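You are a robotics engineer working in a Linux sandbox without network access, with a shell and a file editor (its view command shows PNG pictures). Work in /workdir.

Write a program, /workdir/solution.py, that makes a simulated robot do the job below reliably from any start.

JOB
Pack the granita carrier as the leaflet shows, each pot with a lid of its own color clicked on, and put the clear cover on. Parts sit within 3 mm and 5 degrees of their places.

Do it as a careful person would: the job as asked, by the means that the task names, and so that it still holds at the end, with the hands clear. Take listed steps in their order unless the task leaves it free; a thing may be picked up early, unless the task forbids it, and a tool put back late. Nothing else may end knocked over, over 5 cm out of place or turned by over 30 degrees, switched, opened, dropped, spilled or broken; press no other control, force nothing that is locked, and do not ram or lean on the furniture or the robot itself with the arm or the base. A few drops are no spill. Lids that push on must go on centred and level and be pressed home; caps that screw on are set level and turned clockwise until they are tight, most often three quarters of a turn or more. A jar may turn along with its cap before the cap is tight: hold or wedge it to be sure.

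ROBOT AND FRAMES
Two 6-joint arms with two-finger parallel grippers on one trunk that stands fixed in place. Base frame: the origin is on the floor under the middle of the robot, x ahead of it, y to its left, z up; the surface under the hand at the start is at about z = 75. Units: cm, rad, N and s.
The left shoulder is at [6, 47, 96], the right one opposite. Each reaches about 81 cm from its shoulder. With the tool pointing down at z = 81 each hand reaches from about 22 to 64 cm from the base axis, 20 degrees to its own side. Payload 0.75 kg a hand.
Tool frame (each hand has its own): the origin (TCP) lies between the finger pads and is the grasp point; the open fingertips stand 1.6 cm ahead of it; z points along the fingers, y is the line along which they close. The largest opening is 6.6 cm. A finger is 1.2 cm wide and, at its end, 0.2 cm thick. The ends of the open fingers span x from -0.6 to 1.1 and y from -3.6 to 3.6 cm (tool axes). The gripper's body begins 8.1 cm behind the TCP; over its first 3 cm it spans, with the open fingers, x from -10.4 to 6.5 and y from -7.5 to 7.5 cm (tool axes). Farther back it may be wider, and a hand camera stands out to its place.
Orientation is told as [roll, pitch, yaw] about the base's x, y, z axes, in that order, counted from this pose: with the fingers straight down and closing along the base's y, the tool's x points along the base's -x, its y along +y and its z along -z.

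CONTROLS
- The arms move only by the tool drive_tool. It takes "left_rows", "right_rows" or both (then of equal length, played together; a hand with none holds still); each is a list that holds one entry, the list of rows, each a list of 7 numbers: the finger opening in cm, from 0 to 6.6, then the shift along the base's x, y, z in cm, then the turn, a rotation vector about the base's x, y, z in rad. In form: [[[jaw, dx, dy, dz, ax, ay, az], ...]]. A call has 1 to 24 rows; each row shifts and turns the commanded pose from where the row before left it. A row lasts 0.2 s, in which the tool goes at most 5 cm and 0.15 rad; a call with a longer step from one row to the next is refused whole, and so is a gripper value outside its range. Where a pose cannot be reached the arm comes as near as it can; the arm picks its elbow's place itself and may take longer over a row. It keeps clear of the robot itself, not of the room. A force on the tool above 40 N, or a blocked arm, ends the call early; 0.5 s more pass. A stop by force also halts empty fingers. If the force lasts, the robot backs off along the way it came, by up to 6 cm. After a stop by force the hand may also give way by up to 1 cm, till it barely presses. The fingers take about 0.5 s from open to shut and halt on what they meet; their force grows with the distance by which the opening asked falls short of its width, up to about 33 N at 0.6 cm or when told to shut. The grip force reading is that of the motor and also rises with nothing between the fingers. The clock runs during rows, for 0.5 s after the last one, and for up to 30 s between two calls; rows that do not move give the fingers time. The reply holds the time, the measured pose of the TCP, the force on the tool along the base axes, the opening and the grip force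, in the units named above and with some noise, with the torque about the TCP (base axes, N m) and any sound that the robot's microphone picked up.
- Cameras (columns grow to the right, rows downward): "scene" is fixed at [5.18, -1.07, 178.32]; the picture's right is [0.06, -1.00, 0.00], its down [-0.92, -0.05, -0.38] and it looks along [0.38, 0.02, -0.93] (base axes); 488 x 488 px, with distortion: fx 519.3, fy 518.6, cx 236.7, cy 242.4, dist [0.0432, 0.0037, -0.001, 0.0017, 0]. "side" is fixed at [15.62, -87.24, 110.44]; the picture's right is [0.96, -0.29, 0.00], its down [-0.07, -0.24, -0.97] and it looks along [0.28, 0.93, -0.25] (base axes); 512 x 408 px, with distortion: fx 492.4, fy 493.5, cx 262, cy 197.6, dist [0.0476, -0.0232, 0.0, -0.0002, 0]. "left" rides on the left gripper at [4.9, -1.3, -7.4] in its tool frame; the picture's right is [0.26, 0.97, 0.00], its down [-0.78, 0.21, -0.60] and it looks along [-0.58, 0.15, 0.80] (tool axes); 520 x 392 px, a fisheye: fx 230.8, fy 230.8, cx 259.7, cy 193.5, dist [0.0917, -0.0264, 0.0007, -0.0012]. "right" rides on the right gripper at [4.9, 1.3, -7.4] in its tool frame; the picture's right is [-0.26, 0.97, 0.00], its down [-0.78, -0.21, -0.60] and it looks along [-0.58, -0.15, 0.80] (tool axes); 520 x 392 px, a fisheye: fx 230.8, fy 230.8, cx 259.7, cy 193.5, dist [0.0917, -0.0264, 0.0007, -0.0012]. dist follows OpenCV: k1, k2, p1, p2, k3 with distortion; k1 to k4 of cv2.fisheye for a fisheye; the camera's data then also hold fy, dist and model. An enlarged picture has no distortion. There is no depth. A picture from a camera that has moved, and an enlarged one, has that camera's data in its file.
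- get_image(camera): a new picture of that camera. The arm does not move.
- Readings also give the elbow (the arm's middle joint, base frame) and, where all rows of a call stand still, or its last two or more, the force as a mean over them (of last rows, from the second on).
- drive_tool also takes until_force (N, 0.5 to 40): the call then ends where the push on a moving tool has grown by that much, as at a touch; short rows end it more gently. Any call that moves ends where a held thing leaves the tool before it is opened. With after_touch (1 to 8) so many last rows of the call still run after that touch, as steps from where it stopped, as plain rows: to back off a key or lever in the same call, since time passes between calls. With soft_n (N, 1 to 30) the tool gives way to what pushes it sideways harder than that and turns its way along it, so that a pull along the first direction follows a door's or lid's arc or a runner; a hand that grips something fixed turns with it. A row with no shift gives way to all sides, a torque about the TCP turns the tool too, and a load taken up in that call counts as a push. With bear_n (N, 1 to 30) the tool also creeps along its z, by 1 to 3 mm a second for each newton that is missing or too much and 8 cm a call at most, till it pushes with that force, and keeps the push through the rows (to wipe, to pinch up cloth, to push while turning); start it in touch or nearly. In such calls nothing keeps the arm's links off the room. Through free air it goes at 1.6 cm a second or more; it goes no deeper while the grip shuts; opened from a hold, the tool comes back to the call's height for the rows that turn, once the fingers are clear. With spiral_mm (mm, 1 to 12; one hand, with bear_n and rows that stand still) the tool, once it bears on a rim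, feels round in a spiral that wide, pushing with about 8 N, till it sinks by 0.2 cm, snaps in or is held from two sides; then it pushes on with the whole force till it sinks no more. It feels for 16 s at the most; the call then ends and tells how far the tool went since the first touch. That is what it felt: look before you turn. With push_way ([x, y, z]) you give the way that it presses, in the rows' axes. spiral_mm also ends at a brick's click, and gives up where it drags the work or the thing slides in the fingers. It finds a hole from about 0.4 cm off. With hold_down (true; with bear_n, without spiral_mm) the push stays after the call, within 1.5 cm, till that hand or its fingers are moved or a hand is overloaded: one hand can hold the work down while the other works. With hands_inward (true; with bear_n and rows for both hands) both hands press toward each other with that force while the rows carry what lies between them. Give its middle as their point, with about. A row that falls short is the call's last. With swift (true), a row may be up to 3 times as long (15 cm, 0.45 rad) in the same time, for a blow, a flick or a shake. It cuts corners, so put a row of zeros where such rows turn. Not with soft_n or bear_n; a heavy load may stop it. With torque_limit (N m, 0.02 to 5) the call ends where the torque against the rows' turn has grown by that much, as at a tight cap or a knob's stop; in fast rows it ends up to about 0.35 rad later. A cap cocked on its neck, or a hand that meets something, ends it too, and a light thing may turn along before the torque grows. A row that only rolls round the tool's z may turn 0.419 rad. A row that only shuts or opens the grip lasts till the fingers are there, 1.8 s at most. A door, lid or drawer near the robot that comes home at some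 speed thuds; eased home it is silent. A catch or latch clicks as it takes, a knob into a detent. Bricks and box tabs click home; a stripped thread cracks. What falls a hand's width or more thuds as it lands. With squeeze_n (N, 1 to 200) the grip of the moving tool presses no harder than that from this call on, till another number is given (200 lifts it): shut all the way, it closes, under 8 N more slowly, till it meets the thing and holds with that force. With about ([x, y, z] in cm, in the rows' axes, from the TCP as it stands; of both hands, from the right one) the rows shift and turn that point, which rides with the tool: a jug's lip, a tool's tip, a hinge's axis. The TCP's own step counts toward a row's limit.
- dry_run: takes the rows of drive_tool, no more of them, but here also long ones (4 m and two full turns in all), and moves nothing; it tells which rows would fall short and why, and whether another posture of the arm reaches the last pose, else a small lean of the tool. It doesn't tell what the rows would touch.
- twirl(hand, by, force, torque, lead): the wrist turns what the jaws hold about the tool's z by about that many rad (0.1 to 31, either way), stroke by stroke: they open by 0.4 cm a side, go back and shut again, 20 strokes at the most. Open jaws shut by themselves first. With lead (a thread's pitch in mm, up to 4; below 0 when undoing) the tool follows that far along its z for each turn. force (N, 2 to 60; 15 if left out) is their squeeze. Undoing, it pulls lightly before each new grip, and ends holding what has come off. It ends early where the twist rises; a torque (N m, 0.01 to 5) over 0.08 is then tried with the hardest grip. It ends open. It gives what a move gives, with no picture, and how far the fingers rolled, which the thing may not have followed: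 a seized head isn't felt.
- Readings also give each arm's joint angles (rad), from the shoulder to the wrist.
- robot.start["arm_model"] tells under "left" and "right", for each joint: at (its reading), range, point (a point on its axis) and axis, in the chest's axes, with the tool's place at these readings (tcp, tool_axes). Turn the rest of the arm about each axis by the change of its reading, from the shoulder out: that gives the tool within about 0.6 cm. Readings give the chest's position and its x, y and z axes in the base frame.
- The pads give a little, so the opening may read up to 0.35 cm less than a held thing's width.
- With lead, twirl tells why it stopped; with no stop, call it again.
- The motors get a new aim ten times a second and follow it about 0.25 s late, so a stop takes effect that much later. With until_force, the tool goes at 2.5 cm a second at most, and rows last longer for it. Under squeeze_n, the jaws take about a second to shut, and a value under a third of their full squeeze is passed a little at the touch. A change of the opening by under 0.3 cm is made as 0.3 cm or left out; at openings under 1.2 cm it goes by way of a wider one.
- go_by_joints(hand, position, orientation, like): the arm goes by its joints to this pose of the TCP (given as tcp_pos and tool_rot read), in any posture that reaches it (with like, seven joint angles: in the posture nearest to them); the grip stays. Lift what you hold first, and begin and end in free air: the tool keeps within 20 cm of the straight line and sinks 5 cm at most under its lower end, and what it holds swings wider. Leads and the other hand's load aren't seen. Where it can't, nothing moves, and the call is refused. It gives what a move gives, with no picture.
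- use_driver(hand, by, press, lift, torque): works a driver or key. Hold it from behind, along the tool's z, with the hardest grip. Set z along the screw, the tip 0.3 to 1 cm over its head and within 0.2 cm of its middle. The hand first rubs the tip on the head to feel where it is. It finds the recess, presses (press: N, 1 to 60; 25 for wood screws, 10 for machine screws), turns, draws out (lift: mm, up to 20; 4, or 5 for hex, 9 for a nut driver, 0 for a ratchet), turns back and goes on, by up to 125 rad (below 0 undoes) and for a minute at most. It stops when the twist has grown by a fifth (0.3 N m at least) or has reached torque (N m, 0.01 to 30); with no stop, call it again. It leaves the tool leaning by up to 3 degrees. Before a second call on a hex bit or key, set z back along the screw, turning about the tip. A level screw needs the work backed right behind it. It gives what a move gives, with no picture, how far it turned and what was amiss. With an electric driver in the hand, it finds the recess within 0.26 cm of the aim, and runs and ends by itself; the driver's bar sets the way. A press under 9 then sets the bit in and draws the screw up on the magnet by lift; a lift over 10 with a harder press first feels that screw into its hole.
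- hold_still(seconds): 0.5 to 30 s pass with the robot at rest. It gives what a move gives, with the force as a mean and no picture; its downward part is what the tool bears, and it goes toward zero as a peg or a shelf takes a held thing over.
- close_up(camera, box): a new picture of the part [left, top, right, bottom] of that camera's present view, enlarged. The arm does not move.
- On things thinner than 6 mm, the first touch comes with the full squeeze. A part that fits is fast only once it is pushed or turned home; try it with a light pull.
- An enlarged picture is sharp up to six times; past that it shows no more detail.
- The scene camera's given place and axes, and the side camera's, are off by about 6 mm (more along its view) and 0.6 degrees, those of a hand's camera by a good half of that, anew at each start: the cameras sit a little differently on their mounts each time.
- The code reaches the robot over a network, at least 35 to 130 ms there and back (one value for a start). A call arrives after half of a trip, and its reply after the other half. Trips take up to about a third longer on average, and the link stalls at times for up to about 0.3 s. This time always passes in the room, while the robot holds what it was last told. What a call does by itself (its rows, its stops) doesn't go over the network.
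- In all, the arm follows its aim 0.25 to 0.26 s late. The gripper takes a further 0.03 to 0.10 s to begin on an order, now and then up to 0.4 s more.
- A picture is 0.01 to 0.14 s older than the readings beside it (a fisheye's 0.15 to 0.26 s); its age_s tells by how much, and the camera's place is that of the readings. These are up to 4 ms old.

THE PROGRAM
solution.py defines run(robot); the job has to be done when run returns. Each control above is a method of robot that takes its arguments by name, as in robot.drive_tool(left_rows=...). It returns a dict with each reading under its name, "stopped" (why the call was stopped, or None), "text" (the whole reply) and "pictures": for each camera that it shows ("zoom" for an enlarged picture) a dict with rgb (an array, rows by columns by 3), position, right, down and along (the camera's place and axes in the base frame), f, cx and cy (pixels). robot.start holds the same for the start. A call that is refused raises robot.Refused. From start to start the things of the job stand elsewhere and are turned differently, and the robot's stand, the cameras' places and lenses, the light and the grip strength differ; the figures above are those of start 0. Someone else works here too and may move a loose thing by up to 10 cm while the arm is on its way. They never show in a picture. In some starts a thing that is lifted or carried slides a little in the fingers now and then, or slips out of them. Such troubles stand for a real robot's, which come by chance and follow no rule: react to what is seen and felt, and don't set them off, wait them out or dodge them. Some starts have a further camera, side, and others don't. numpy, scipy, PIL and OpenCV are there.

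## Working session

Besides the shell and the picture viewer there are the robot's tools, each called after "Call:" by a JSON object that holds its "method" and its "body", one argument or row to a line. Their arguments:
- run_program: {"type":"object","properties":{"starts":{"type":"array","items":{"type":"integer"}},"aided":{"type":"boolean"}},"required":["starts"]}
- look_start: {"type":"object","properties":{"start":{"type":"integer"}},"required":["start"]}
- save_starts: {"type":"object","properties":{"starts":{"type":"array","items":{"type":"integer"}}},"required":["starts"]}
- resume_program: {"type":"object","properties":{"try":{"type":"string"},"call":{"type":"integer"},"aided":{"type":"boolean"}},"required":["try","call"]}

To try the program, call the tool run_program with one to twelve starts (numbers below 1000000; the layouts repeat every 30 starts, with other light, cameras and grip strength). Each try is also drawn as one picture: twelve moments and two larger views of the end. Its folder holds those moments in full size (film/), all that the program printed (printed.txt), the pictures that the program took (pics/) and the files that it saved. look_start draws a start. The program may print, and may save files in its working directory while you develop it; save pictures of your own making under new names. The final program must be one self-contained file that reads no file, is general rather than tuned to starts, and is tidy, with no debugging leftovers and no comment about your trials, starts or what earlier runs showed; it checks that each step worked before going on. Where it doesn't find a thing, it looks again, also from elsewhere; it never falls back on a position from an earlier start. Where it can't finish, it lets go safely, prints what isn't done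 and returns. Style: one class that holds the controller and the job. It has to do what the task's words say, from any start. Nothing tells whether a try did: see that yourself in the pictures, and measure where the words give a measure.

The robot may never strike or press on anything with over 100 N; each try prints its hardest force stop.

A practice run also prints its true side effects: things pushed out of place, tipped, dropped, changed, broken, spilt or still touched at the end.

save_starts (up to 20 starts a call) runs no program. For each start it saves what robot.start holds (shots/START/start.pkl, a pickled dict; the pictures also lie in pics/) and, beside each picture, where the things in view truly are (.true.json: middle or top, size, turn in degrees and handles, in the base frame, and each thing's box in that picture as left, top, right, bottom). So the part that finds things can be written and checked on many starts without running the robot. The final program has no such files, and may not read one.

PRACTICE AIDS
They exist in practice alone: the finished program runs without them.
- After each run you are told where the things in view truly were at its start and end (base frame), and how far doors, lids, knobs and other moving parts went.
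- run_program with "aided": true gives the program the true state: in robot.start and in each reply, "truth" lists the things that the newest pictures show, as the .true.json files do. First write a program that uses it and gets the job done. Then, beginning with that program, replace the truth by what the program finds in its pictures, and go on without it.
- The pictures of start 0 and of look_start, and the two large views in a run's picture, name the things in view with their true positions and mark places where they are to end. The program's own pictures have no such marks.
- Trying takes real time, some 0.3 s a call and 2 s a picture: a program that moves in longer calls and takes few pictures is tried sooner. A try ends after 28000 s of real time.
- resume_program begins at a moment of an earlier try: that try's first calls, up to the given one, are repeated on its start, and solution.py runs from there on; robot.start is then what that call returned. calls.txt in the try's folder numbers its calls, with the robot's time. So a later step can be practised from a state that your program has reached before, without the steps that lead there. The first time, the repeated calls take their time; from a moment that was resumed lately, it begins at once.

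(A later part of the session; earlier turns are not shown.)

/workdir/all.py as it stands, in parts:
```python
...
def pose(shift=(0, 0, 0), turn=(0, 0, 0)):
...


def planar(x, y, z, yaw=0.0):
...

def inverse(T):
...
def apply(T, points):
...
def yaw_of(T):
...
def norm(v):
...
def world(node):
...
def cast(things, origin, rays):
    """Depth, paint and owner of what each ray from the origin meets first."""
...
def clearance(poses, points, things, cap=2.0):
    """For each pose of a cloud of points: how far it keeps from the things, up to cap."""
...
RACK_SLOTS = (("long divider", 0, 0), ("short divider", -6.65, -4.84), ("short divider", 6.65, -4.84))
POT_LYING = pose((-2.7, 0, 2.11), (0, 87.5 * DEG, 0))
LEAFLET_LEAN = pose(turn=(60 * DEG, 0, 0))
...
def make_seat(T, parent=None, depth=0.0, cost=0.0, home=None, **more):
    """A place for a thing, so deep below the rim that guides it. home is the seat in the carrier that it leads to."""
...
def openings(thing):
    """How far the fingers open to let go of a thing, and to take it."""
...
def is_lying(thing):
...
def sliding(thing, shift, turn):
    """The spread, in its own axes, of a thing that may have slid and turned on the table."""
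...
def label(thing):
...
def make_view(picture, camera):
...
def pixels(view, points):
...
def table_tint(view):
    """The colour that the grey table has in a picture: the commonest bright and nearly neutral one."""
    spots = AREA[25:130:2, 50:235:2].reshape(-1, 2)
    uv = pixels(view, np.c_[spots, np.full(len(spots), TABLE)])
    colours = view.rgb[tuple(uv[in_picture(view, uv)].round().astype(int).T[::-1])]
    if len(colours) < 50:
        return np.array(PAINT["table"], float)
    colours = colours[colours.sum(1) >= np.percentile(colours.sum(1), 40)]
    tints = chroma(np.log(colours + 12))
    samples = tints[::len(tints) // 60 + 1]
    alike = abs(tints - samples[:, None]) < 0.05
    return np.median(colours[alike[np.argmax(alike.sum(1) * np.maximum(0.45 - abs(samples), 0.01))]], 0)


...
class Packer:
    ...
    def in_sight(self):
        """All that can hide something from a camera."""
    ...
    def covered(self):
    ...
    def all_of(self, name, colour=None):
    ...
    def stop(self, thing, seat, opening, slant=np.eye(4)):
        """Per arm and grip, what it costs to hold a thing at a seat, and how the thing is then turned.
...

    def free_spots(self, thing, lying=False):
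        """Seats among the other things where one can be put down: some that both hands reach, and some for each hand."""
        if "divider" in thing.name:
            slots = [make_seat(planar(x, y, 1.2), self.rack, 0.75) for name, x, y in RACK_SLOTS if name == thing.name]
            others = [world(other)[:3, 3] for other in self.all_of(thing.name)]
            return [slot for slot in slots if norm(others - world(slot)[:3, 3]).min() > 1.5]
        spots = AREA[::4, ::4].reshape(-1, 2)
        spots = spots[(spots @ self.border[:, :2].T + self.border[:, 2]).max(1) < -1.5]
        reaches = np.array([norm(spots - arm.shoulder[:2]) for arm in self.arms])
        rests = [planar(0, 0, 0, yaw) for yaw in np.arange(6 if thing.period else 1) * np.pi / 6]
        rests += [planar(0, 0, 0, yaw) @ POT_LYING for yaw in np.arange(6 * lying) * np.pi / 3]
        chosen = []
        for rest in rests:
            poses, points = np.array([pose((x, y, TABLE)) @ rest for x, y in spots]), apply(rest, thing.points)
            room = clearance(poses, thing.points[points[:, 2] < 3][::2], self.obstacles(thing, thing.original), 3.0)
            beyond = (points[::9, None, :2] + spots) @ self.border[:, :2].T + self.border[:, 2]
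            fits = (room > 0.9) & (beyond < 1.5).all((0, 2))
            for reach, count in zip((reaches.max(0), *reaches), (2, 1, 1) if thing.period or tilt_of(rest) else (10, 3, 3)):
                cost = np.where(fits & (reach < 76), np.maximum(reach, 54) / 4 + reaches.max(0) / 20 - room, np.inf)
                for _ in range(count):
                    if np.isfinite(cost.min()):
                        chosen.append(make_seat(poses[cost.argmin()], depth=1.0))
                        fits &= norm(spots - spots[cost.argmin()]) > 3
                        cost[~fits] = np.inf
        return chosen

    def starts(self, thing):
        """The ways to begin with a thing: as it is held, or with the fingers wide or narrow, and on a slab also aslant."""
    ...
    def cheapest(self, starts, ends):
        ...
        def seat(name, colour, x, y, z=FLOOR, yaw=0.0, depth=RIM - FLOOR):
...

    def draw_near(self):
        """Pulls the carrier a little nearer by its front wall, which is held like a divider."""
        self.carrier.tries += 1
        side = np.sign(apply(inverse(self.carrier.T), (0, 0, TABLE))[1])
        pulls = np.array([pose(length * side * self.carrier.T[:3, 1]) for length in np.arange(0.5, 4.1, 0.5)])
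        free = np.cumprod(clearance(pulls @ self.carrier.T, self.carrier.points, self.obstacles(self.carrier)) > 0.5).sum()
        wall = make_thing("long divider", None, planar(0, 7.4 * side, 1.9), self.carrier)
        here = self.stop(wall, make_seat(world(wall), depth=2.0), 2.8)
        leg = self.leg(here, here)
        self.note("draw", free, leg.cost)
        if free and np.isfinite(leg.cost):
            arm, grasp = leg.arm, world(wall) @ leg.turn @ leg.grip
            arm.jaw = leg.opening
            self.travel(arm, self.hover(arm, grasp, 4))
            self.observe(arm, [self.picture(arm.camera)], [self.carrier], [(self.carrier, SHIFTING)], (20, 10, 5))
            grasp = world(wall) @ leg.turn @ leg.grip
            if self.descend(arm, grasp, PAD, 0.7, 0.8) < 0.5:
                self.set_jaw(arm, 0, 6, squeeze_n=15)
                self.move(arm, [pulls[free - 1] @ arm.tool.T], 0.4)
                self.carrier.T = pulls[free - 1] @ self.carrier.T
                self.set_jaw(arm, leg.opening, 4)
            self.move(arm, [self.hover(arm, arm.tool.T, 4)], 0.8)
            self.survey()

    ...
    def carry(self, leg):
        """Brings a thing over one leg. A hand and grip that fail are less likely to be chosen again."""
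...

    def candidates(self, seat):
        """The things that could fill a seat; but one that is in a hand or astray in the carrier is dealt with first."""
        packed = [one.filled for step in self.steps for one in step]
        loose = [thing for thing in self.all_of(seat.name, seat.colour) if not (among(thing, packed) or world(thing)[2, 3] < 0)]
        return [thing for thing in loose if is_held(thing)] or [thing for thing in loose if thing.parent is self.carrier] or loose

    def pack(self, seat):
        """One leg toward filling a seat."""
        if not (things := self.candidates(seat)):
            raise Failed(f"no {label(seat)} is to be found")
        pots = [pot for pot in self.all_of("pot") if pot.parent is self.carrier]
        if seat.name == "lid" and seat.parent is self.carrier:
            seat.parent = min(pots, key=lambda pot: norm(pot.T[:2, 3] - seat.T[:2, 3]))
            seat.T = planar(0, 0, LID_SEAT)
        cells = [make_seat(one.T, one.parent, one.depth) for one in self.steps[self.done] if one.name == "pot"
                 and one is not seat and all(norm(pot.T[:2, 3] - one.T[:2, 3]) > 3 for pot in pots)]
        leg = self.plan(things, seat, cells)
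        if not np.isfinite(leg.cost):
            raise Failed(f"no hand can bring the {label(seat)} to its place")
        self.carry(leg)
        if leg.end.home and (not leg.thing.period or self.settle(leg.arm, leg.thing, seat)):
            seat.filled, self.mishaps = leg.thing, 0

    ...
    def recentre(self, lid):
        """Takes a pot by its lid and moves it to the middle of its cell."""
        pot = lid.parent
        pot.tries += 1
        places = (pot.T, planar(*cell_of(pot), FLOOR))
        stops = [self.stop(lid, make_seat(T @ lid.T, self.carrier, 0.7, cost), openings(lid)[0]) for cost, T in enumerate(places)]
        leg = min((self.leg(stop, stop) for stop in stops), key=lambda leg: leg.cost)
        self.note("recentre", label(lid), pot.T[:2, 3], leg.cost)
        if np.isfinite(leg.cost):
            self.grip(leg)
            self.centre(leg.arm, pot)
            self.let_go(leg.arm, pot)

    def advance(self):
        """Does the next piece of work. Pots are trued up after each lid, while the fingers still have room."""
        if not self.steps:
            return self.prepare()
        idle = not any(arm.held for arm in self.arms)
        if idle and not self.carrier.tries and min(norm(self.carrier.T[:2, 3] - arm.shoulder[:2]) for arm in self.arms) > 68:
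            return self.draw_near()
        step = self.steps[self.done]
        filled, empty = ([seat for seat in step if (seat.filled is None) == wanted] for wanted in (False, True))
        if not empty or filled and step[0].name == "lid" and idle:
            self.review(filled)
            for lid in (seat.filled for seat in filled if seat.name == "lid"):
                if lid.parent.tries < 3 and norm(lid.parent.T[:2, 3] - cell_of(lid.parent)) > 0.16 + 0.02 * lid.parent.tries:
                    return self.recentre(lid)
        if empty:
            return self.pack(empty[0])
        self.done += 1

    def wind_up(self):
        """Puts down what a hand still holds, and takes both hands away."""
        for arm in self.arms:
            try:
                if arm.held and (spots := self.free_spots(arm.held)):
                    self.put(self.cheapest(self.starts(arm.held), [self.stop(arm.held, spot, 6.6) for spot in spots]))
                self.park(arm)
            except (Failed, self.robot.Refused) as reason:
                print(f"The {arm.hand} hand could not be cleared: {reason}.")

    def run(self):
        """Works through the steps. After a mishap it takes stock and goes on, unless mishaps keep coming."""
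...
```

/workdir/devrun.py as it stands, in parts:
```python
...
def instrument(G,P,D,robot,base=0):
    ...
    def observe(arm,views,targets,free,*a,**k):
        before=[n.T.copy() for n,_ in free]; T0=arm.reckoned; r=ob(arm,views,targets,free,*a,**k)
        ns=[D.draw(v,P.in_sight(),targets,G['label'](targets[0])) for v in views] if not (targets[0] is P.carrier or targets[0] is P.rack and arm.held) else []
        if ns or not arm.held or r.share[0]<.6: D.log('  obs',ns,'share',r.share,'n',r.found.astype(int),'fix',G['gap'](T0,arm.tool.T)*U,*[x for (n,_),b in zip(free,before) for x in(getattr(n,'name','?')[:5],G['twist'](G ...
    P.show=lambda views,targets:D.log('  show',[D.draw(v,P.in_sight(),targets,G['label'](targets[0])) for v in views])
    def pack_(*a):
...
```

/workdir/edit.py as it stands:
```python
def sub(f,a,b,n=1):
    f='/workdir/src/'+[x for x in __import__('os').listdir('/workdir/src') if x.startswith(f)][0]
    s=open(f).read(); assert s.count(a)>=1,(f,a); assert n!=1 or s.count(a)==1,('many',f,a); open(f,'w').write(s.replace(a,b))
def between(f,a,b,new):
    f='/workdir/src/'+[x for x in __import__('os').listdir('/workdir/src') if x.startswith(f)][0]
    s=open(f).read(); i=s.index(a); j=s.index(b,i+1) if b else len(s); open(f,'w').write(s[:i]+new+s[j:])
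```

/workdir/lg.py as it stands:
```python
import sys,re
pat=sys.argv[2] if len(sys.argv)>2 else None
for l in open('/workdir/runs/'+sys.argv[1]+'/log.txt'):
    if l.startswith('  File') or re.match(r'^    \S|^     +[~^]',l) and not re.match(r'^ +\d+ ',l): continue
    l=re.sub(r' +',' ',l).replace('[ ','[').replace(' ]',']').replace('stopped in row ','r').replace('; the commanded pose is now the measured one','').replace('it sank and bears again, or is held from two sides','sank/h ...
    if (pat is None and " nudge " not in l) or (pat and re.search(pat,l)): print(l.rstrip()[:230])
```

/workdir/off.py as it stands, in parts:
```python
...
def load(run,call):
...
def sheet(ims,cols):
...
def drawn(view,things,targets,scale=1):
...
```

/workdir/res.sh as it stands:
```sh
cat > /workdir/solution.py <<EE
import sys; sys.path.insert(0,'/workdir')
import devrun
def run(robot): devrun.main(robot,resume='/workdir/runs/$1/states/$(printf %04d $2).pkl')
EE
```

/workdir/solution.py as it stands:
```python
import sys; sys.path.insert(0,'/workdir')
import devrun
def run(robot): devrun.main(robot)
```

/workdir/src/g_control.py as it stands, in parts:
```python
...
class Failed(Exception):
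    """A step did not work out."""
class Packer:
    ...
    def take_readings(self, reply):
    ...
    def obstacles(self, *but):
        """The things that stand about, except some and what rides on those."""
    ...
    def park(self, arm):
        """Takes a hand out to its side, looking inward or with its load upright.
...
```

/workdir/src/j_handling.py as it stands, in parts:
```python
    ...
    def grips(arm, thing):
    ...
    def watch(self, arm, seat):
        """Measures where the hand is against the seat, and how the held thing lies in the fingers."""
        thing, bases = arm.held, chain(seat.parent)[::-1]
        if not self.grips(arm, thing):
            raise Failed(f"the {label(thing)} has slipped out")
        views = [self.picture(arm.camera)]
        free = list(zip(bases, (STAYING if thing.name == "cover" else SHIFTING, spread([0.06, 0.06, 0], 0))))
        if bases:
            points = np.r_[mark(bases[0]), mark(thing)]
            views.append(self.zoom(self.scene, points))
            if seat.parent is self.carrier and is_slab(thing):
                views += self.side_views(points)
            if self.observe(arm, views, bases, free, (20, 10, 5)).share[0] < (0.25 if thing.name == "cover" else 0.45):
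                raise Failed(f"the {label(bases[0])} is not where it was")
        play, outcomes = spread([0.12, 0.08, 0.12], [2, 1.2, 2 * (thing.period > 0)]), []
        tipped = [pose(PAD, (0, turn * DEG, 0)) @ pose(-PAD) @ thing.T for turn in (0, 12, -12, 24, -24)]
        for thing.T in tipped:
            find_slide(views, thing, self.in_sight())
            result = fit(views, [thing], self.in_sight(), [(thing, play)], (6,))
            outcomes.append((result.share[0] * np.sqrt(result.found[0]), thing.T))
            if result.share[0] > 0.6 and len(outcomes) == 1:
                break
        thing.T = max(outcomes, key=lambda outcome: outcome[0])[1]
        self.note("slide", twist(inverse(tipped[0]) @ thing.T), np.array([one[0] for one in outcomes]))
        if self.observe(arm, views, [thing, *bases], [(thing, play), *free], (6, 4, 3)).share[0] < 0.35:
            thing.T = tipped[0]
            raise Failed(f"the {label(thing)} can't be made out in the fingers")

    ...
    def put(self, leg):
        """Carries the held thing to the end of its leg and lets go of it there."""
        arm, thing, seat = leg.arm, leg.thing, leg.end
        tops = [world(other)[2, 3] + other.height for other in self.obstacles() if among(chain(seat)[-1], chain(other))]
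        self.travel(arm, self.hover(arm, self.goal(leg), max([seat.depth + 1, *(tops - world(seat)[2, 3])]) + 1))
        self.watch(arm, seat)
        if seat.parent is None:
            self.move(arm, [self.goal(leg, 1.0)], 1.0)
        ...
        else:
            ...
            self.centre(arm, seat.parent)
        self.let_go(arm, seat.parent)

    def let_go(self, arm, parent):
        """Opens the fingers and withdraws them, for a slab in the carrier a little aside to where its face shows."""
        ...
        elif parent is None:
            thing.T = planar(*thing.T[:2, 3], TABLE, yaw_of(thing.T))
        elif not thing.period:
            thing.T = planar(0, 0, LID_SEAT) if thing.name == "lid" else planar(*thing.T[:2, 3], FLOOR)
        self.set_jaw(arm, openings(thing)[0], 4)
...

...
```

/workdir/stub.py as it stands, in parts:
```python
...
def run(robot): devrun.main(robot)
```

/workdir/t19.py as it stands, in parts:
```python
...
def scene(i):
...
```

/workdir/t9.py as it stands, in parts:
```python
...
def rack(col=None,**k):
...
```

```bash
cd /workdir && python3 - <<'E'
from edit import *
sub('j_','''            if result.share[0] > 0.6 and len(outcomes) == 1:''','''            if result.share[0] > 0.45 and len(outcomes) == 1:''')
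# relay spots
sub('c_','''POT_LYING = ''','''RAILS = (-2.42, 1.95)
POT_LYING = ''')
between('i_','    def free_spots(','        spots = AREA[','''    def free_spots(self, thing, lying=False):
        """Seats where a thing can wait: for a divider in the rack, for others on the table, for a lid also on the rack."""
        if "divider" in thing.name:
            slots = [make_seat(planar(x, y, 1.2), self.rack, 0.75) for name, x, y in RACK_SLOTS if name == thing.name]
            others = [world(other)[:3, 3] for other in self.all_of(thing.name)]
            return [slot for slot in slots if norm(others - world(slot)[:3, 3]).min() > 1.5]
        shelves = [self.rack.T @ planar(x, *RAILS) for x in (-6, -3, 3, 6) if thing.name == "lid" and not self.rack.lost]
        others = self.obstacles(thing, thing.original, self.rack)
        return self.table_spots(thing, lying) + [make_seat(T, depth=1.0, cost=0.7) for T in shelves
                                                 if clearance(T, thing.points, others)[0] > 0.9]

    def table_spots(self, thing, lying=False):
        """Free places among the things on the table: some that both hands reach, and some for each hand."""
''')
sub('j_','''        self.let_go(arm, seat.parent)

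    def let_go(self, arm, parent):''','''        self.let_go(arm, seat.parent, seat.T[2, 3])

    def let_go(self, arm, parent, level):''')
sub('j_','''            thing.T = planar(*thing.T[:2, 3], TABLE, yaw_of(thing.T))
        elif not thing.period:
            thing.T = planar(0, 0, LID_SEAT) if thing.name == "lid" else planar(*thing.T[:2, 3], FLOOR)''','''            thing.T = planar(*thing.T[:2, 3], level, yaw_of(thing.T))
        elif not thing.period:
            thing.T = planar(0, 0, LID_SEAT) if thing.name == "lid" else planar(*thing.T[:2, 3], FLOOR)''')
sub('k_','''self.let_go(leg.arm, pot)''','''self.let_go(leg.arm, pot, LID_SEAT)''')
between('k_','    def draw_near(','        wall = make','''    def overreach(self):
        """By how much the carrier stands farther from the nearer shoulder than is handy."""
        return min(norm(self.carrier.T[:2, 3] - arm.shoulder[:2]) for arm in self.arms) - 64

    def draw_near(self):
        """Pulls the carrier nearer, as far as there is room, by its front wall, which is held like a divider."""
        for arm in self.arms:
            if arm.held:
                self.set_down(arm, self.free_spots(arm.held))
        self.carrier.tries += 1
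        side = np.sign(apply(inverse(self.carrier.T), (0, 0, TABLE))[1])
        lengths = np.arange(0, min(1.3 * self.overreach(), 11), 0.5)
        pulls = np.array([pose(length * side * self.carrier.T[:3, 1]) for length in lengths])
        room = clearance(pulls @ self.carrier.T, self.carrier.points, self.obstacles(self.carrier), 3.0)
        free = np.cumprod(room >= np.minimum(np.maximum.accumulate(room) - 0.3, 2.0)).sum() - 1
''')
sub('k_','''pulls[free - 1]''','''pulls[free]''',2)
sub('k_','''    def candidates(self, seat):''','''    def set_down(self, arm, spots):
        """Puts what a hand holds on the handiest of some spots."""
        ends = [self.stop(arm.held, spot, openings(arm.held)[0]) for spot in spots]
        if not ends or not np.isfinite((leg := self.cheapest(self.starts(arm.held), ends)).cost):
            raise Failed(f"there is no place to put the {label(arm.held)} down")
        self.carry(leg)

    def candidates(self, seat):''')
sub('k_','''        if not np.isfinite(leg.cost):
            raise Failed(f"no hand''','''        if not np.isfinite(leg.cost):
            for arm in self.arms:
                if arm.held:
                    self.set_down(arm, self.free_spots(arm.held, is_lying(arm.held)))
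            raise Failed(f"no hand''')
sub('k_','''        idle = not any(arm.held for arm in self.arms)
        if idle and not self.carrier.tries and min(norm(self.carrier.T[:2, 3] - arm.shoulder[:2]) for arm in self.arms) > 68:
            return self.draw_near()
        step = self.steps[self.done]
''','''        if self.carrier.tries < 2 and self.overreach() > 4 and not self.covered():
            return self.draw_near()
        step, idle = self.steps[self.done], not any(arm.held for arm in self.arms)
''')
between('k_','    def wind_up(','    def run(','''    def wind_up(self):
        """Puts down what a hand still holds, and takes both hands away."""
        for arm, spots in itertools.product(self.arms, (self.free_spots, self.table_spots)):
            try:
                if arm.held and self.grips(arm, arm.held):
                    self.set_down(arm, spots(arm.held))
                self.park(arm)
            except (Failed, self.robot.Refused) as reason:
                print(f"Clearing the {arm.hand} hand: {reason}.")

''')
E
bash res.sh 039_start85 85
```

```text
(no output)
```

Call:
{"method": "resume_program", "body": {
  "try": "039_start85",
  "call": 85
}}

```text
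start 85: the program ran to its end; ended at 185 s after 4 calls; force stops 0; side effects: cc long is still touched; picture: runs/040_start85/film.png
truly, at the start (base frame, cm): carrier base middle [54.6, -7.8, 77.1], turned -84.0 degrees; long divider middle [35.8, -7.5, 77.8], turned -76.0 degrees; short divider middle [29.6, -2.2, 77.8], turned -76.0 degrees; freezer pack middle [38.5, -26.6, 78.1], turned -6.0 degrees; short divider middle [32.7, -15.0, 77.8], turned -76.0 degrees; freezer pack middle [60.0, -26.1, 78.1], turned 19.0 degrees; spoon packet middle [32.1, -38.5, 77.8], turned 84.0 degrees; granita pot middle [47.3, 19.8, 77.7], turned -87.0 degrees; granita pot middle [61.0, 13.1, 77.7], turned -102.0 degrees; granita pot middle [58.3, 32.0, 77.7], turned -118.0 degrees; granita pot middle [52.8, 12.5, 77.7], turned 134.0 degrees; granita pot middle [70.7, 19.3, 77.7], turned 41.0 degrees; granita pot middle [61.2, 21.5, 77.7], turned -167.0 degrees; carrier cover middle [50.5, -41.2, 79.3], turned -13.0 degrees; pot lid middle [40.5, 28.5, 75.8], turned -90.0 degrees; pot lid middle [32.6, 12.7, 75.8], turned 64.0 degrees
truly, at the end (base frame, cm): carrier base middle [60.2, -7.9, 77.1], turned -88.0 degrees; long divider middle [36.1, -7.6, 80.9], turned -75.0 degrees; short divider middle [29.6, -1.3, 77.8], turned -76.0 degrees; freezer pack middle [38.5, -26.6, 78.1], turned -6.0 degrees; short divider middle [32.8, -14.1, 77.8], turned -76.0 degrees; freezer pack middle [60.0, -26.1, 78.1], turned 19.0 degrees; spoon packet middle [32.1, -38.5, 77.8], turned 84.0 degrees; granita pot middle [47.3, 19.8, 77.7], turned -87.0 degrees; granita pot middle [61.0, 13.1, 77.7], turned -102.0 degrees; granita pot middle [58.3, 32.0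, 77.7], turned -118.0 degrees; granita pot middle [52.8, 12.5, 77.7], turned 134.0 degrees; granita pot middle [70.7, 19.3, 77.7], turned 41.0 degrees; granita pot middle [61.2, 21.5, 77.7], turned -167.0 degrees; carrier cover middle [50.5, -41.2, 79.3], turned -13.0 degrees; pot lid middle [40.5, 28.5, 75.8], turned -90.0 degrees; pot lid middle [32.6, 12.7, 75.8], turned 64.0 degrees
EXC es, free, (20, 10, 5)).share[0] < (0.25 if thing.name == "cover" else 0.45):
       ^^^^^^^^^^^^^^^^^^^^^^^^^^^^^^^^^^^^^^^^^^^^^^^^^^^^^^^^
AttributeError: 'NoneType' object has no attribute 'share'
```

```bash
cd /workdir && python3 - <<'E'
s=open('devrun.py').read()
s=s.replace("'w',arm.width); return r","'w',arm.width)\n        return r")
open('devrun.py','w').write(s)
E
cat > exp4.py <<'E'
def body(G,P,D):
    adv=P.advance
    def advance():
        if P.done>=1: raise SystemError('stop')
        return adv()
    P.advance=advance
    P.run()
E
cat resb.sh; bash resb.sh 039_start85 85 exp4
```

```text
cat > /workdir/solution.py <<EE
import sys; sys.path.insert(0,'/workdir')
import devrun, $3
def run(robot): devrun.main(robot,resume='/workdir/runs/$1/states/$(printf %04d $2).pkl',body=$3.body)
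EE
```

Call:
{"method": "resume_program", "body": {
  "try": "039_start85",
  "call": 85
}}

```text
start 85: the program ran to its end; ended at 297 s after 92 calls; force stops 0; side effects: none; picture: runs/041_start85/film.png
truly, at the start (base frame, cm): carrier base middle [54.6, -7.8, 77.1], turned -84.0 degrees; long divider middle [35.8, -7.5, 77.8], turned -76.0 degrees; short divider middle [29.6, -2.2, 77.8], turned -76.0 degrees; freezer pack middle [38.5, -26.6, 78.1], turned -6.0 degrees; short divider middle [32.7, -15.0, 77.8], turned -76.0 degrees; freezer pack middle [60.0, -26.1, 78.1], turned 19.0 degrees; spoon packet middle [32.1, -38.5, 77.8], turned 84.0 degrees; granita pot middle [47.3, 19.8, 77.7], turned -87.0 degrees; granita pot middle [61.0, 13.1, 77.7], turned -102.0 degrees; granita pot middle [58.3, 32.0, 77.7], turned -118.0 degrees; granita pot middle [52.8, 12.5, 77.7], turned 134.0 degrees; granita pot middle [70.7, 19.3, 77.7], turned 41.0 degrees; granita pot middle [61.2, 21.5, 77.7], turned -167.0 degrees; carrier cover middle [50.5, -41.2, 79.3], turned -13.0 degrees; pot lid middle [40.5, 28.5, 75.8], turned -90.0 degrees; pot lid middle [32.6, 12.7, 75.8], turned 64.0 degrees
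truly, at the end (base frame, cm): carrier base middle [60.2, -7.9, 77.1], turned -88.0 degrees; long divider middle [59.1, -7.8, 77.6], turned -88.0 degrees; short divider middle [30.4, -0.7, 77.8], turned -78.0 degrees; freezer pack middle [38.5, -26.6, 78.1], turned -6.0 degrees; short divider middle [33.1, -13.5, 77.8], turned -78.0 degrees; freezer pack middle [60.0, -26.1, 78.1], turned 19.0 degrees; spoon packet middle [32.1, -38.5, 77.8], turned 84.0 degrees; granita pot middle [47.3, 19.8, 77.7], turned -87.0 degrees; granita pot middle [61.0, 13.1, 77.7], turned -102.0 degrees; granita pot middle [58.3, 32.0, 77.7], turned -118.0 degrees; granita pot middle [52.8, 12.5, 77.7], turned 134.0 degrees; granita pot middle [70.7, 19.3, 77.7], turned 41.0 degrees; granita pot middle [61.2, 21.5, 77.7], turned -167.0 degrees; carrier cover middle [50.5, -41.2, 79.3], turned -13.0 degrees; pot lid middle [40.5, 28.5, 75.8], turned -90.0 degrees; pot lid middle [32.6, 12.7, 75.8], turned 64.0 degrees
EXC 5, in run
    self.advance()
    ~~~~~~~~~~~~^^
  File "/workdir/exp4.py", line 4, in advance
    if P.done>=1: raise SystemError('stop')
                  ^^^^^^^^^^^^^^^^^^^^^^^^^
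SystemError: stop
```

```bash
cd /workdir && python3 lg.py 041_start85 | grep -v "side \|show" | cut -c1-190;  d=runs/041_start85/dbg; python3 mont.py 3 1 $d/00[1-6].jpg
```

```text
 0 PACK step 0 call 85 t 6
 0 leg long divider right 22.45 13.66 [36.15 -6.97 76.2]
 4 slide [-2.67 1.34 -11.69 1.18 9.34 1.44] [3.62]
 4 obs [1, 2] share [0.76 0.91] n [97 215] fix [0.4 -1.08 3.23 -0.4 0.2 0.66] long [-0.09 0.52 -1.64 0.53 0.05 1.84] rack [0.03 0.16 -0. 0. -0. 0.05] w 0.29
 7 slide [-1.28 0.14 4.69 0.21 -0.6 -0.55] [8.5]
 7 obs [3, 4] share [0.89 0.98] n [116 224] fix [-0.49 -1.97 3.57 -0.49 -0.15 0.75] long [-1.3 -0.16 0.23 0.7 2.46 -0.51] rack [0.01 0.11 -0. 0. -0. -0.] w 0.28
 11 aligned [0.48 0.33 10.03 0.25 0.46 -0.27]
 18 down [1.92 1.15 4.9 1.19 -0.57 -0.46] [6.4 1.7 12.6]
 22 slide [0.08 -0.16 3.07 0.33 -2.77 -0.4] [8.98]
 22 obs [5, 6] share [0.93 0.91] n [123 194] fix [-0.41 -1.58 3.2 -0.45 -0.34 0.62] long [-1.12 -0.2 -0.85 -0.35 1.42 -0.31] rack [0. 0.16 -0. 0. -0. 0.01] w 0.28
 29 aligned [0.67 0.49 10.06 0.04 -0.06 0.99]
 37 down [1.22 0.7 5.58 0.95 -0.74 0.35] [2.2 -1.3 14.5]
 41 slide [0.56 -0.64 -1. 0.3 -0.17 -0.33] [10.24]
 41 obs [7, 8] share [0.95 0.96] n [127 213] fix [-0.4 -1.85 3.1 -0.48 -0.51 0.58] long [0.27 -0.36 -1.36 0.23 0.56 -0.15] rack [-0.01 0.1 -0. 0. -0. -0.03] w 0.28
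 44 aligned [0.23 0.27 10.78 0.14 0.13 -0.62]
 52 down [1.78 1.64 3.23 0.44 -0.2 -0.33] [1.6 0.7 11.1]
 53 FAILED the long divider did not go into place
 58 seek carrier False 0.91 [60.43 -7.73] -88.08
 58 PACK step 0 call 143 t 62
 58 leg long divider right 32.58 8.20 [59.33 -7.76 76.]
 63 slide [-1.99 -0.14 -4.29 -0.45 5.16 -0.11] [14.43]
 63 obs [9, 10, 11] share [0.97 0.89] n [239 948] fix [-0.1 0.39 -0.22 -0.03 0.37 0.24] long [0.1 0.12 -0.22 -0.08 -0.12 0.11] carri [0.04 0.03 -0. -0. -0. 0.01] w 0.28
 67 slide [-0.75 -0.06 -0.24 0.11 0.33 -0.16] [15.34]
 67 obs [12, 13, 14] share [0.96 0.9] n [242 956] fix [0.01 0.65 -0.22 0.1 0.27 0.29] long [-0.05 0.03 -0.13 -0.03 -0.02 0.03] carri [0.05 0.01 -0. -0. -0. 0.01] w 0.28
 70 aligned [-0.39 -0.27 34.04 0.02 0.38 -0.3]
 84 down [0.37 0.38 -0.14 0.4 0.38 -0.16] [12.7 3.3 10.7]
 88 obs [] share [0.92] n [497] fix [-0.26 0.46 0.09 0.34 0.09 0.1] carri [-0.04 0.06 -0. -0. -0. 0.03] w 0.97
 89 RESULT [-0.58 0.13 -0.79 0.22 0.08 -0.02] [127.2 -0.9 127.2 -0.8 141.2 -0.8 133.5 -0.7 6.7 26.1]
 89 PACK step 0 call 174 t 99
 92 REVIEW [0.94 0.99] [-0.07 -1.09 0.97]
 92 Traceback (most recent call last):
SystemError: stop

 92 END t 104
```

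View /workdir/pics/m.png

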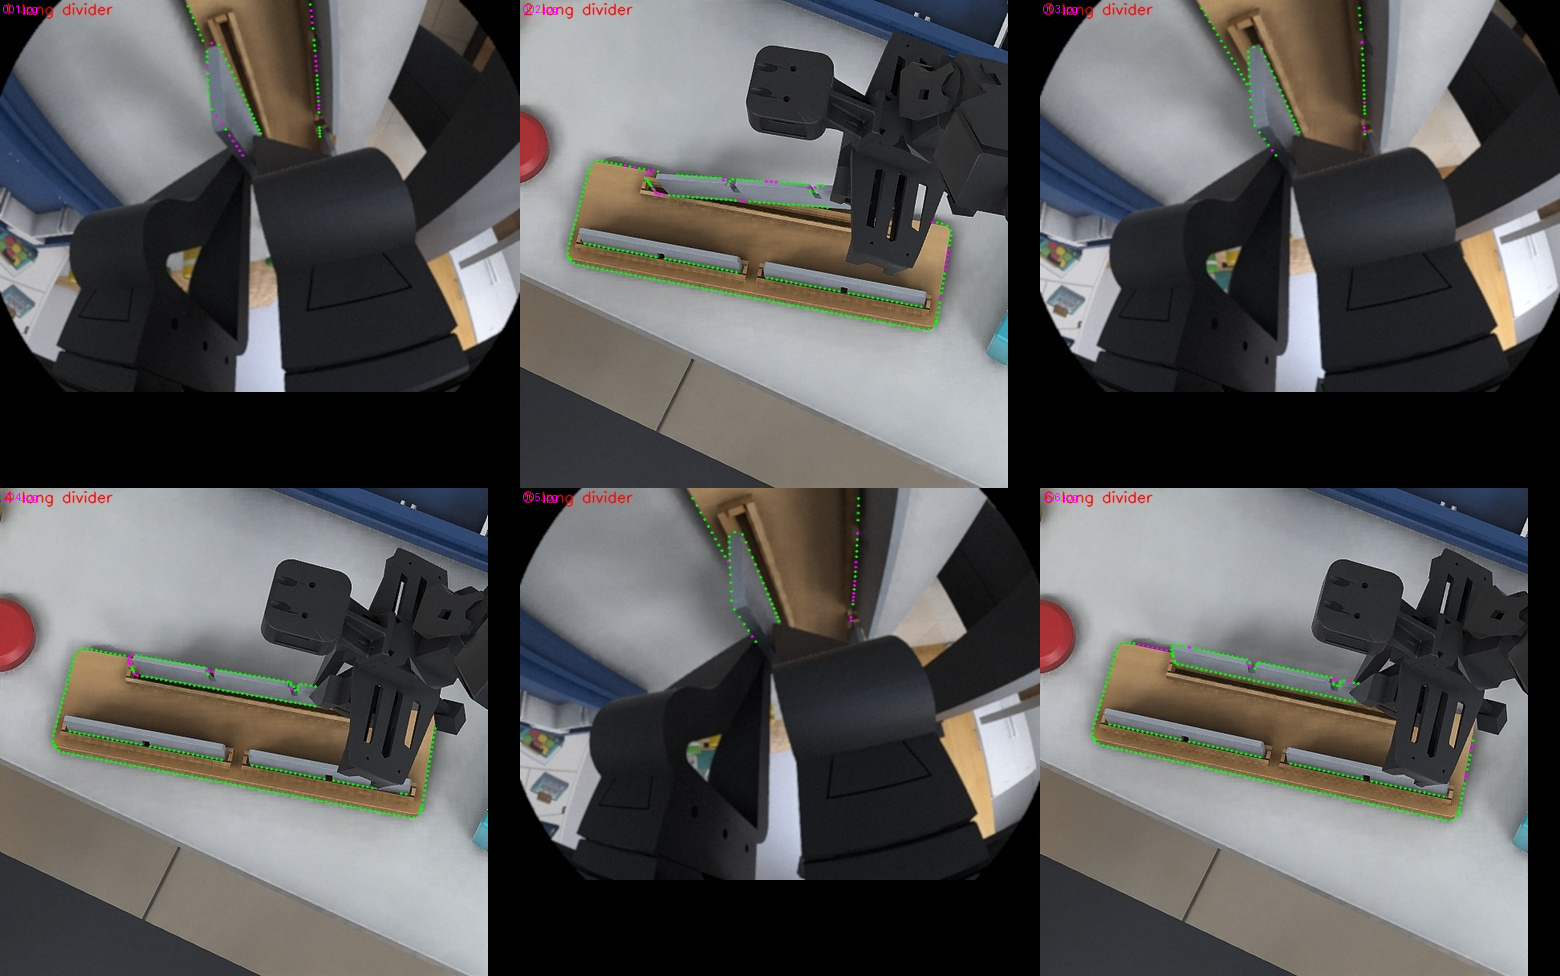

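```bash
cd /workdir && python3 - <<'E'
import json,glob
t=json.load(open(glob.glob('shots/0/*/*scene.true.json')[0] if glob.glob('shots/0/*/*scene.true.json') else glob.glob('shots/0/**/*.true.json',recursive=True)[0]))
for x in (t if isinstance(t,list) else t.get('things',t)): print({k:v for k,v in x.items() if k!='box'} if isinstance(x,dict) else x)
E
cat > rk.py <<'E'
from off import *
def views_of(run):
    calls=pickle.load(open(f'runs/{run}/calls.pkl','rb'))
    files=sorted((f for f in glob.glob(f'runs/{run}/pics/*.json') if not os.path.basename(f).startswith('000')),key=lambda f:int(os.path.basename(f).split('_')[0]))
    idx=[i for i,c in enumerate(calls) if c[0] in('get_image','close_up')]
    assert len(idx)==len(files),(len(idx),len(files))
    return calls,dict(zip(idx,files))
def view_at(P,calls,files,i):
    j=max(k for k in range(i) if 'left_tcp_pos' in calls[k][2]); 
    for a in P.arms: a.fix=np.eye(4)
    P.take_readings(calls[j][2]); name=calls[i][1]['camera']; cam=P.scene if name=='scene' else P.arms[name=='right'].camera
    p=json.load(open(files[i])); p['rgb']=cv2.imread(files[i][:-4]+'png')[:,:,::-1].copy(); v=make_view(p,cam); v.tint=cam.tint; return v
if __name__=='__main__':
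    run=sys.argv[1]; calls,files=views_of(run); st=int(sys.argv[2]); P=load(run,st); ims=[]
    for i in [k for k in files if k>=st][:2]:
        v=view_at(P,calls,files,i); ims.append(drawn(v,P.in_sight(),[P.rack]+[t for t in P.things if t.parent is P.rack],2)[:560,200:900])
    sheet(ims,2)
E
ls runs/039_start80/states | head -4; python3 rk.py 039_start80 66
```

```text
{'name': 'carrier base', 'centre': [52.5, -5.1, 77.1], 'size': [25.4, 16.8, 4.2], 'yaw': -99.0, 'tilt': 0, 'foot_top_z': [75.0, 79.2]}
{'name': 'long divider', 'centre': [38.1, -2.7, 77.8], 'size': [17.5, 0.4, 3.2], 'yaw': -92.0, 'tilt': 0, 'foot_top_z': [76.2, 79.4]}
{'name': 'short divider', 'centre': [33.5, 4.1, 77.8], 'size': [11.5, 0.4, 3.2], 'yaw': -92.0, 'tilt': 0, 'foot_top_z': [76.2, 79.4]}
{'name': 'freezer pack', 'centre': [40.1, -21.9, 78.1], 'size': [11.2, 1.8, 6.2], 'yaw': -3.0, 'tilt': 0, 'foot_top_z': [75.0, 81.2]}
{'name': 'short divider', 'centre': [33.1, -9.1, 77.8], 'size': [11.5, 0.4, 3.2], 'yaw': -92.0, 'tilt': 0, 'foot_top_z': [76.2, 79.4]}
{'name': 'freezer pack', 'centre': [55.3, -22.1, 78.1], 'size': [11.2, 1.8, 6.2], 'yaw': -1.0, 'tilt': 0, 'foot_top_z': [75.0, 81.2]}
{'name': 'spoon packet', 'centre': [28.3, -17.0, 77.8], 'size': [12.0, 1.6, 5.6], 'yaw': -97.0, 'tilt': 0, 'foot_top_z': [75.0, 80.6]}
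{'name': 'granita pot', 'centre': [49.7, 24.2, 77.7], 'size': [4.7, 4.7, 5.5], 'yaw': -93.0, 'tilt': 0, 'foot_top_z': [75.0, 80.5]}
{'name': 'granita pot', 'centre': [62.3, 16.7, 77.7], 'size': [4.7, 4.7, 5.5], 'yaw': 164.0, 'tilt': 0, 'foot_top_z': [75.0, 80.5]}
{'name': 'granita pot', 'centre': [53.9, 38.8, 77.7], 'size': [4.7, 4.7, 5.5], 'yaw': -65.0, 'tilt': 0, 'foot_top_z': [75.0, 80.5]}
{'name': 'granita pot', 'centre': [52.1, 17.1, 77.7], 'size': [4.7, 4.7, 5.5], 'yaw': -83.0, 'tilt': 0, 'foot_top_z': [75.0, 80.5]}
{'name': 'granita pot', 'centre': [56.8, 26.6, 77.7], 'size': [4.7, 4.7, 5.5], 'yaw': 162.0, 'tilt': 0, 'foot_top_z': [75.0, 80.5]}
{'name': 'granita pot', 'centre': [70.5, 21.2, 77.7], 'size': [4.7, 4.7, 5.5], 'yaw': 48.0, 'tilt': 0, 'foot_top_z': [75.0, 80.5]}
{'name': 'carrier cover', 'centre': [44.7, -34.5, 79.3], 'size': [25.3, 16.6, 8.6], 'yaw': -2.0, 'tilt': 0, 'foot_top_z': [75.0, 83.6]}
{'name': 'pot lid', 'centre': [42.4, 39.1, 75.8], 'size': [5.4, 5.4, 1.7], 'yaw': -5.0, 'tilt': 0, 'foot_top_z': [75.0, 76.7]}
{'name': 'pot lid', 'centre': [30.5, 17.9, 75.8], 'size': [5.4, 5.4, 1.7], 'yaw': -89.0, 'tilt': 0, 'foot_top_z': [75.0, 76.7]}
0000.pkl
0067.pkl
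0106.pkl
0109.pklTraceback (most recent call last):
  File "/workdir/rk.py", line 14, in <module>
    run=sys.argv[1]; calls,files=views_of(run); st=int(sys.argv[2]); P=load(run,st); ims=[]
                                                                       ~~~~^^^^^^^^
  File "/workdir/off.py", line 7, in load
    st,lenses=pickle.load(open('/workdir/runs/%s/states/%04d.pkl'%(run,call),'rb')); return devrun.restore(G,st,lenses)
                          ~~~~^^^^^^^^^^^^^^^^^^^^^^^^^^^^^^^^^^^^^^^^^^^^^^^^^^^^
FileNotFoundError: [Errno 2] No such file or directory: '/workdir/runs/039_start80/states/0066.pkl'
```

View /workdir/pics/m.png

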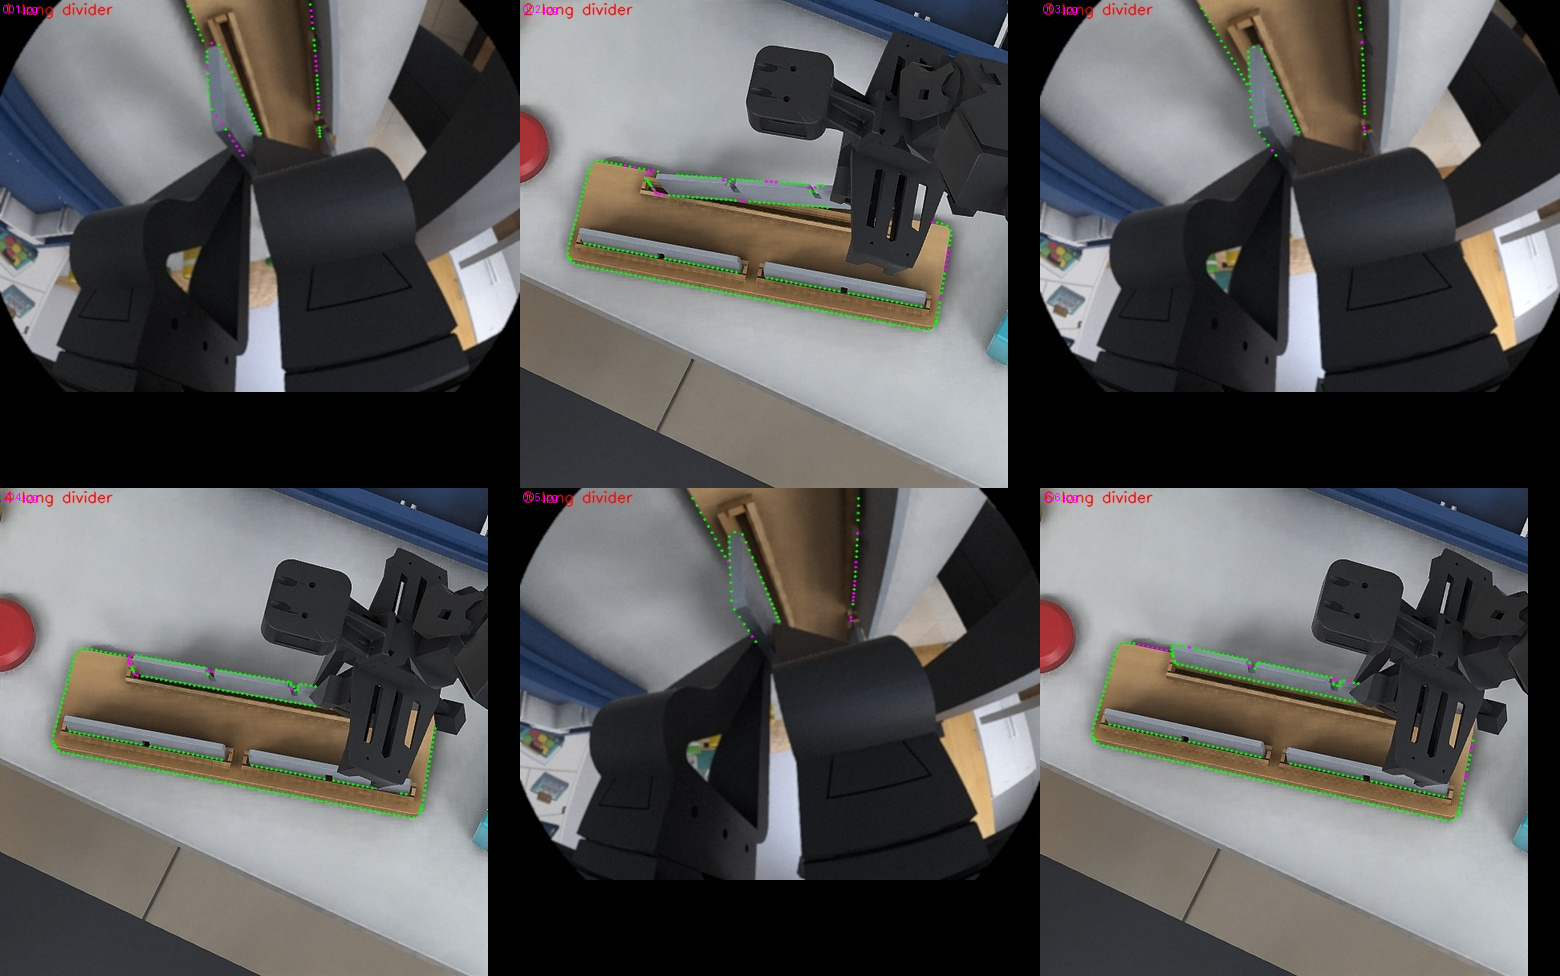

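```bash
cd /workdir && cat > rk2.py <<'E'
from rk import *
def alledges(v,things,scale):
    im=cv2.resize(np.clip(v.rgb*1.3,0,255).astype(np.uint8)[:,:,::-1],None,fx=scale,fy=scale,interpolation=cv2.INTER_CUBIC)
    for t in things:
        for part in t.shape:
            W=apply(world(t),part.points); eye=world(v.camera)[:3,3]; uv=pixels(v,W)
            d,_,_=cast(things,eye,(W-eye)/norm(W-eye)[:,None])
            for u in uv[d>norm(W-eye)-0.1]: cv2.circle(im,tuple(np.round(((u+.5)*scale-.5)*4).astype(int)),4,(0,255,0) if t.name=='rack' else (255,0,255),-1,cv2.LINE_AA,2)
    return im
run=sys.argv[1]; calls,files=views_of(run); sts=sorted(int(f[:4]) for f in os.listdir(f'runs/{run}/states')); ims=[]
for st in (sts[1],sts[4]):
    P=load(run,st)
    for i in [k for k in files if k>=st][:2]:
        v=view_at(P,calls,files,i); th=[P.rack]+[t for t in P.things if t.parent is P.rack]
        fit([v],th,P.in_sight(),[(P.rack,sliding(P.rack,.6,4))],(12,6,3))
        ims.append(alledges(v,th,3)[:560,500:1300])
sheet(ims,2)
E
python3 rk2.py 039_start80
```

```text
(no output)
```

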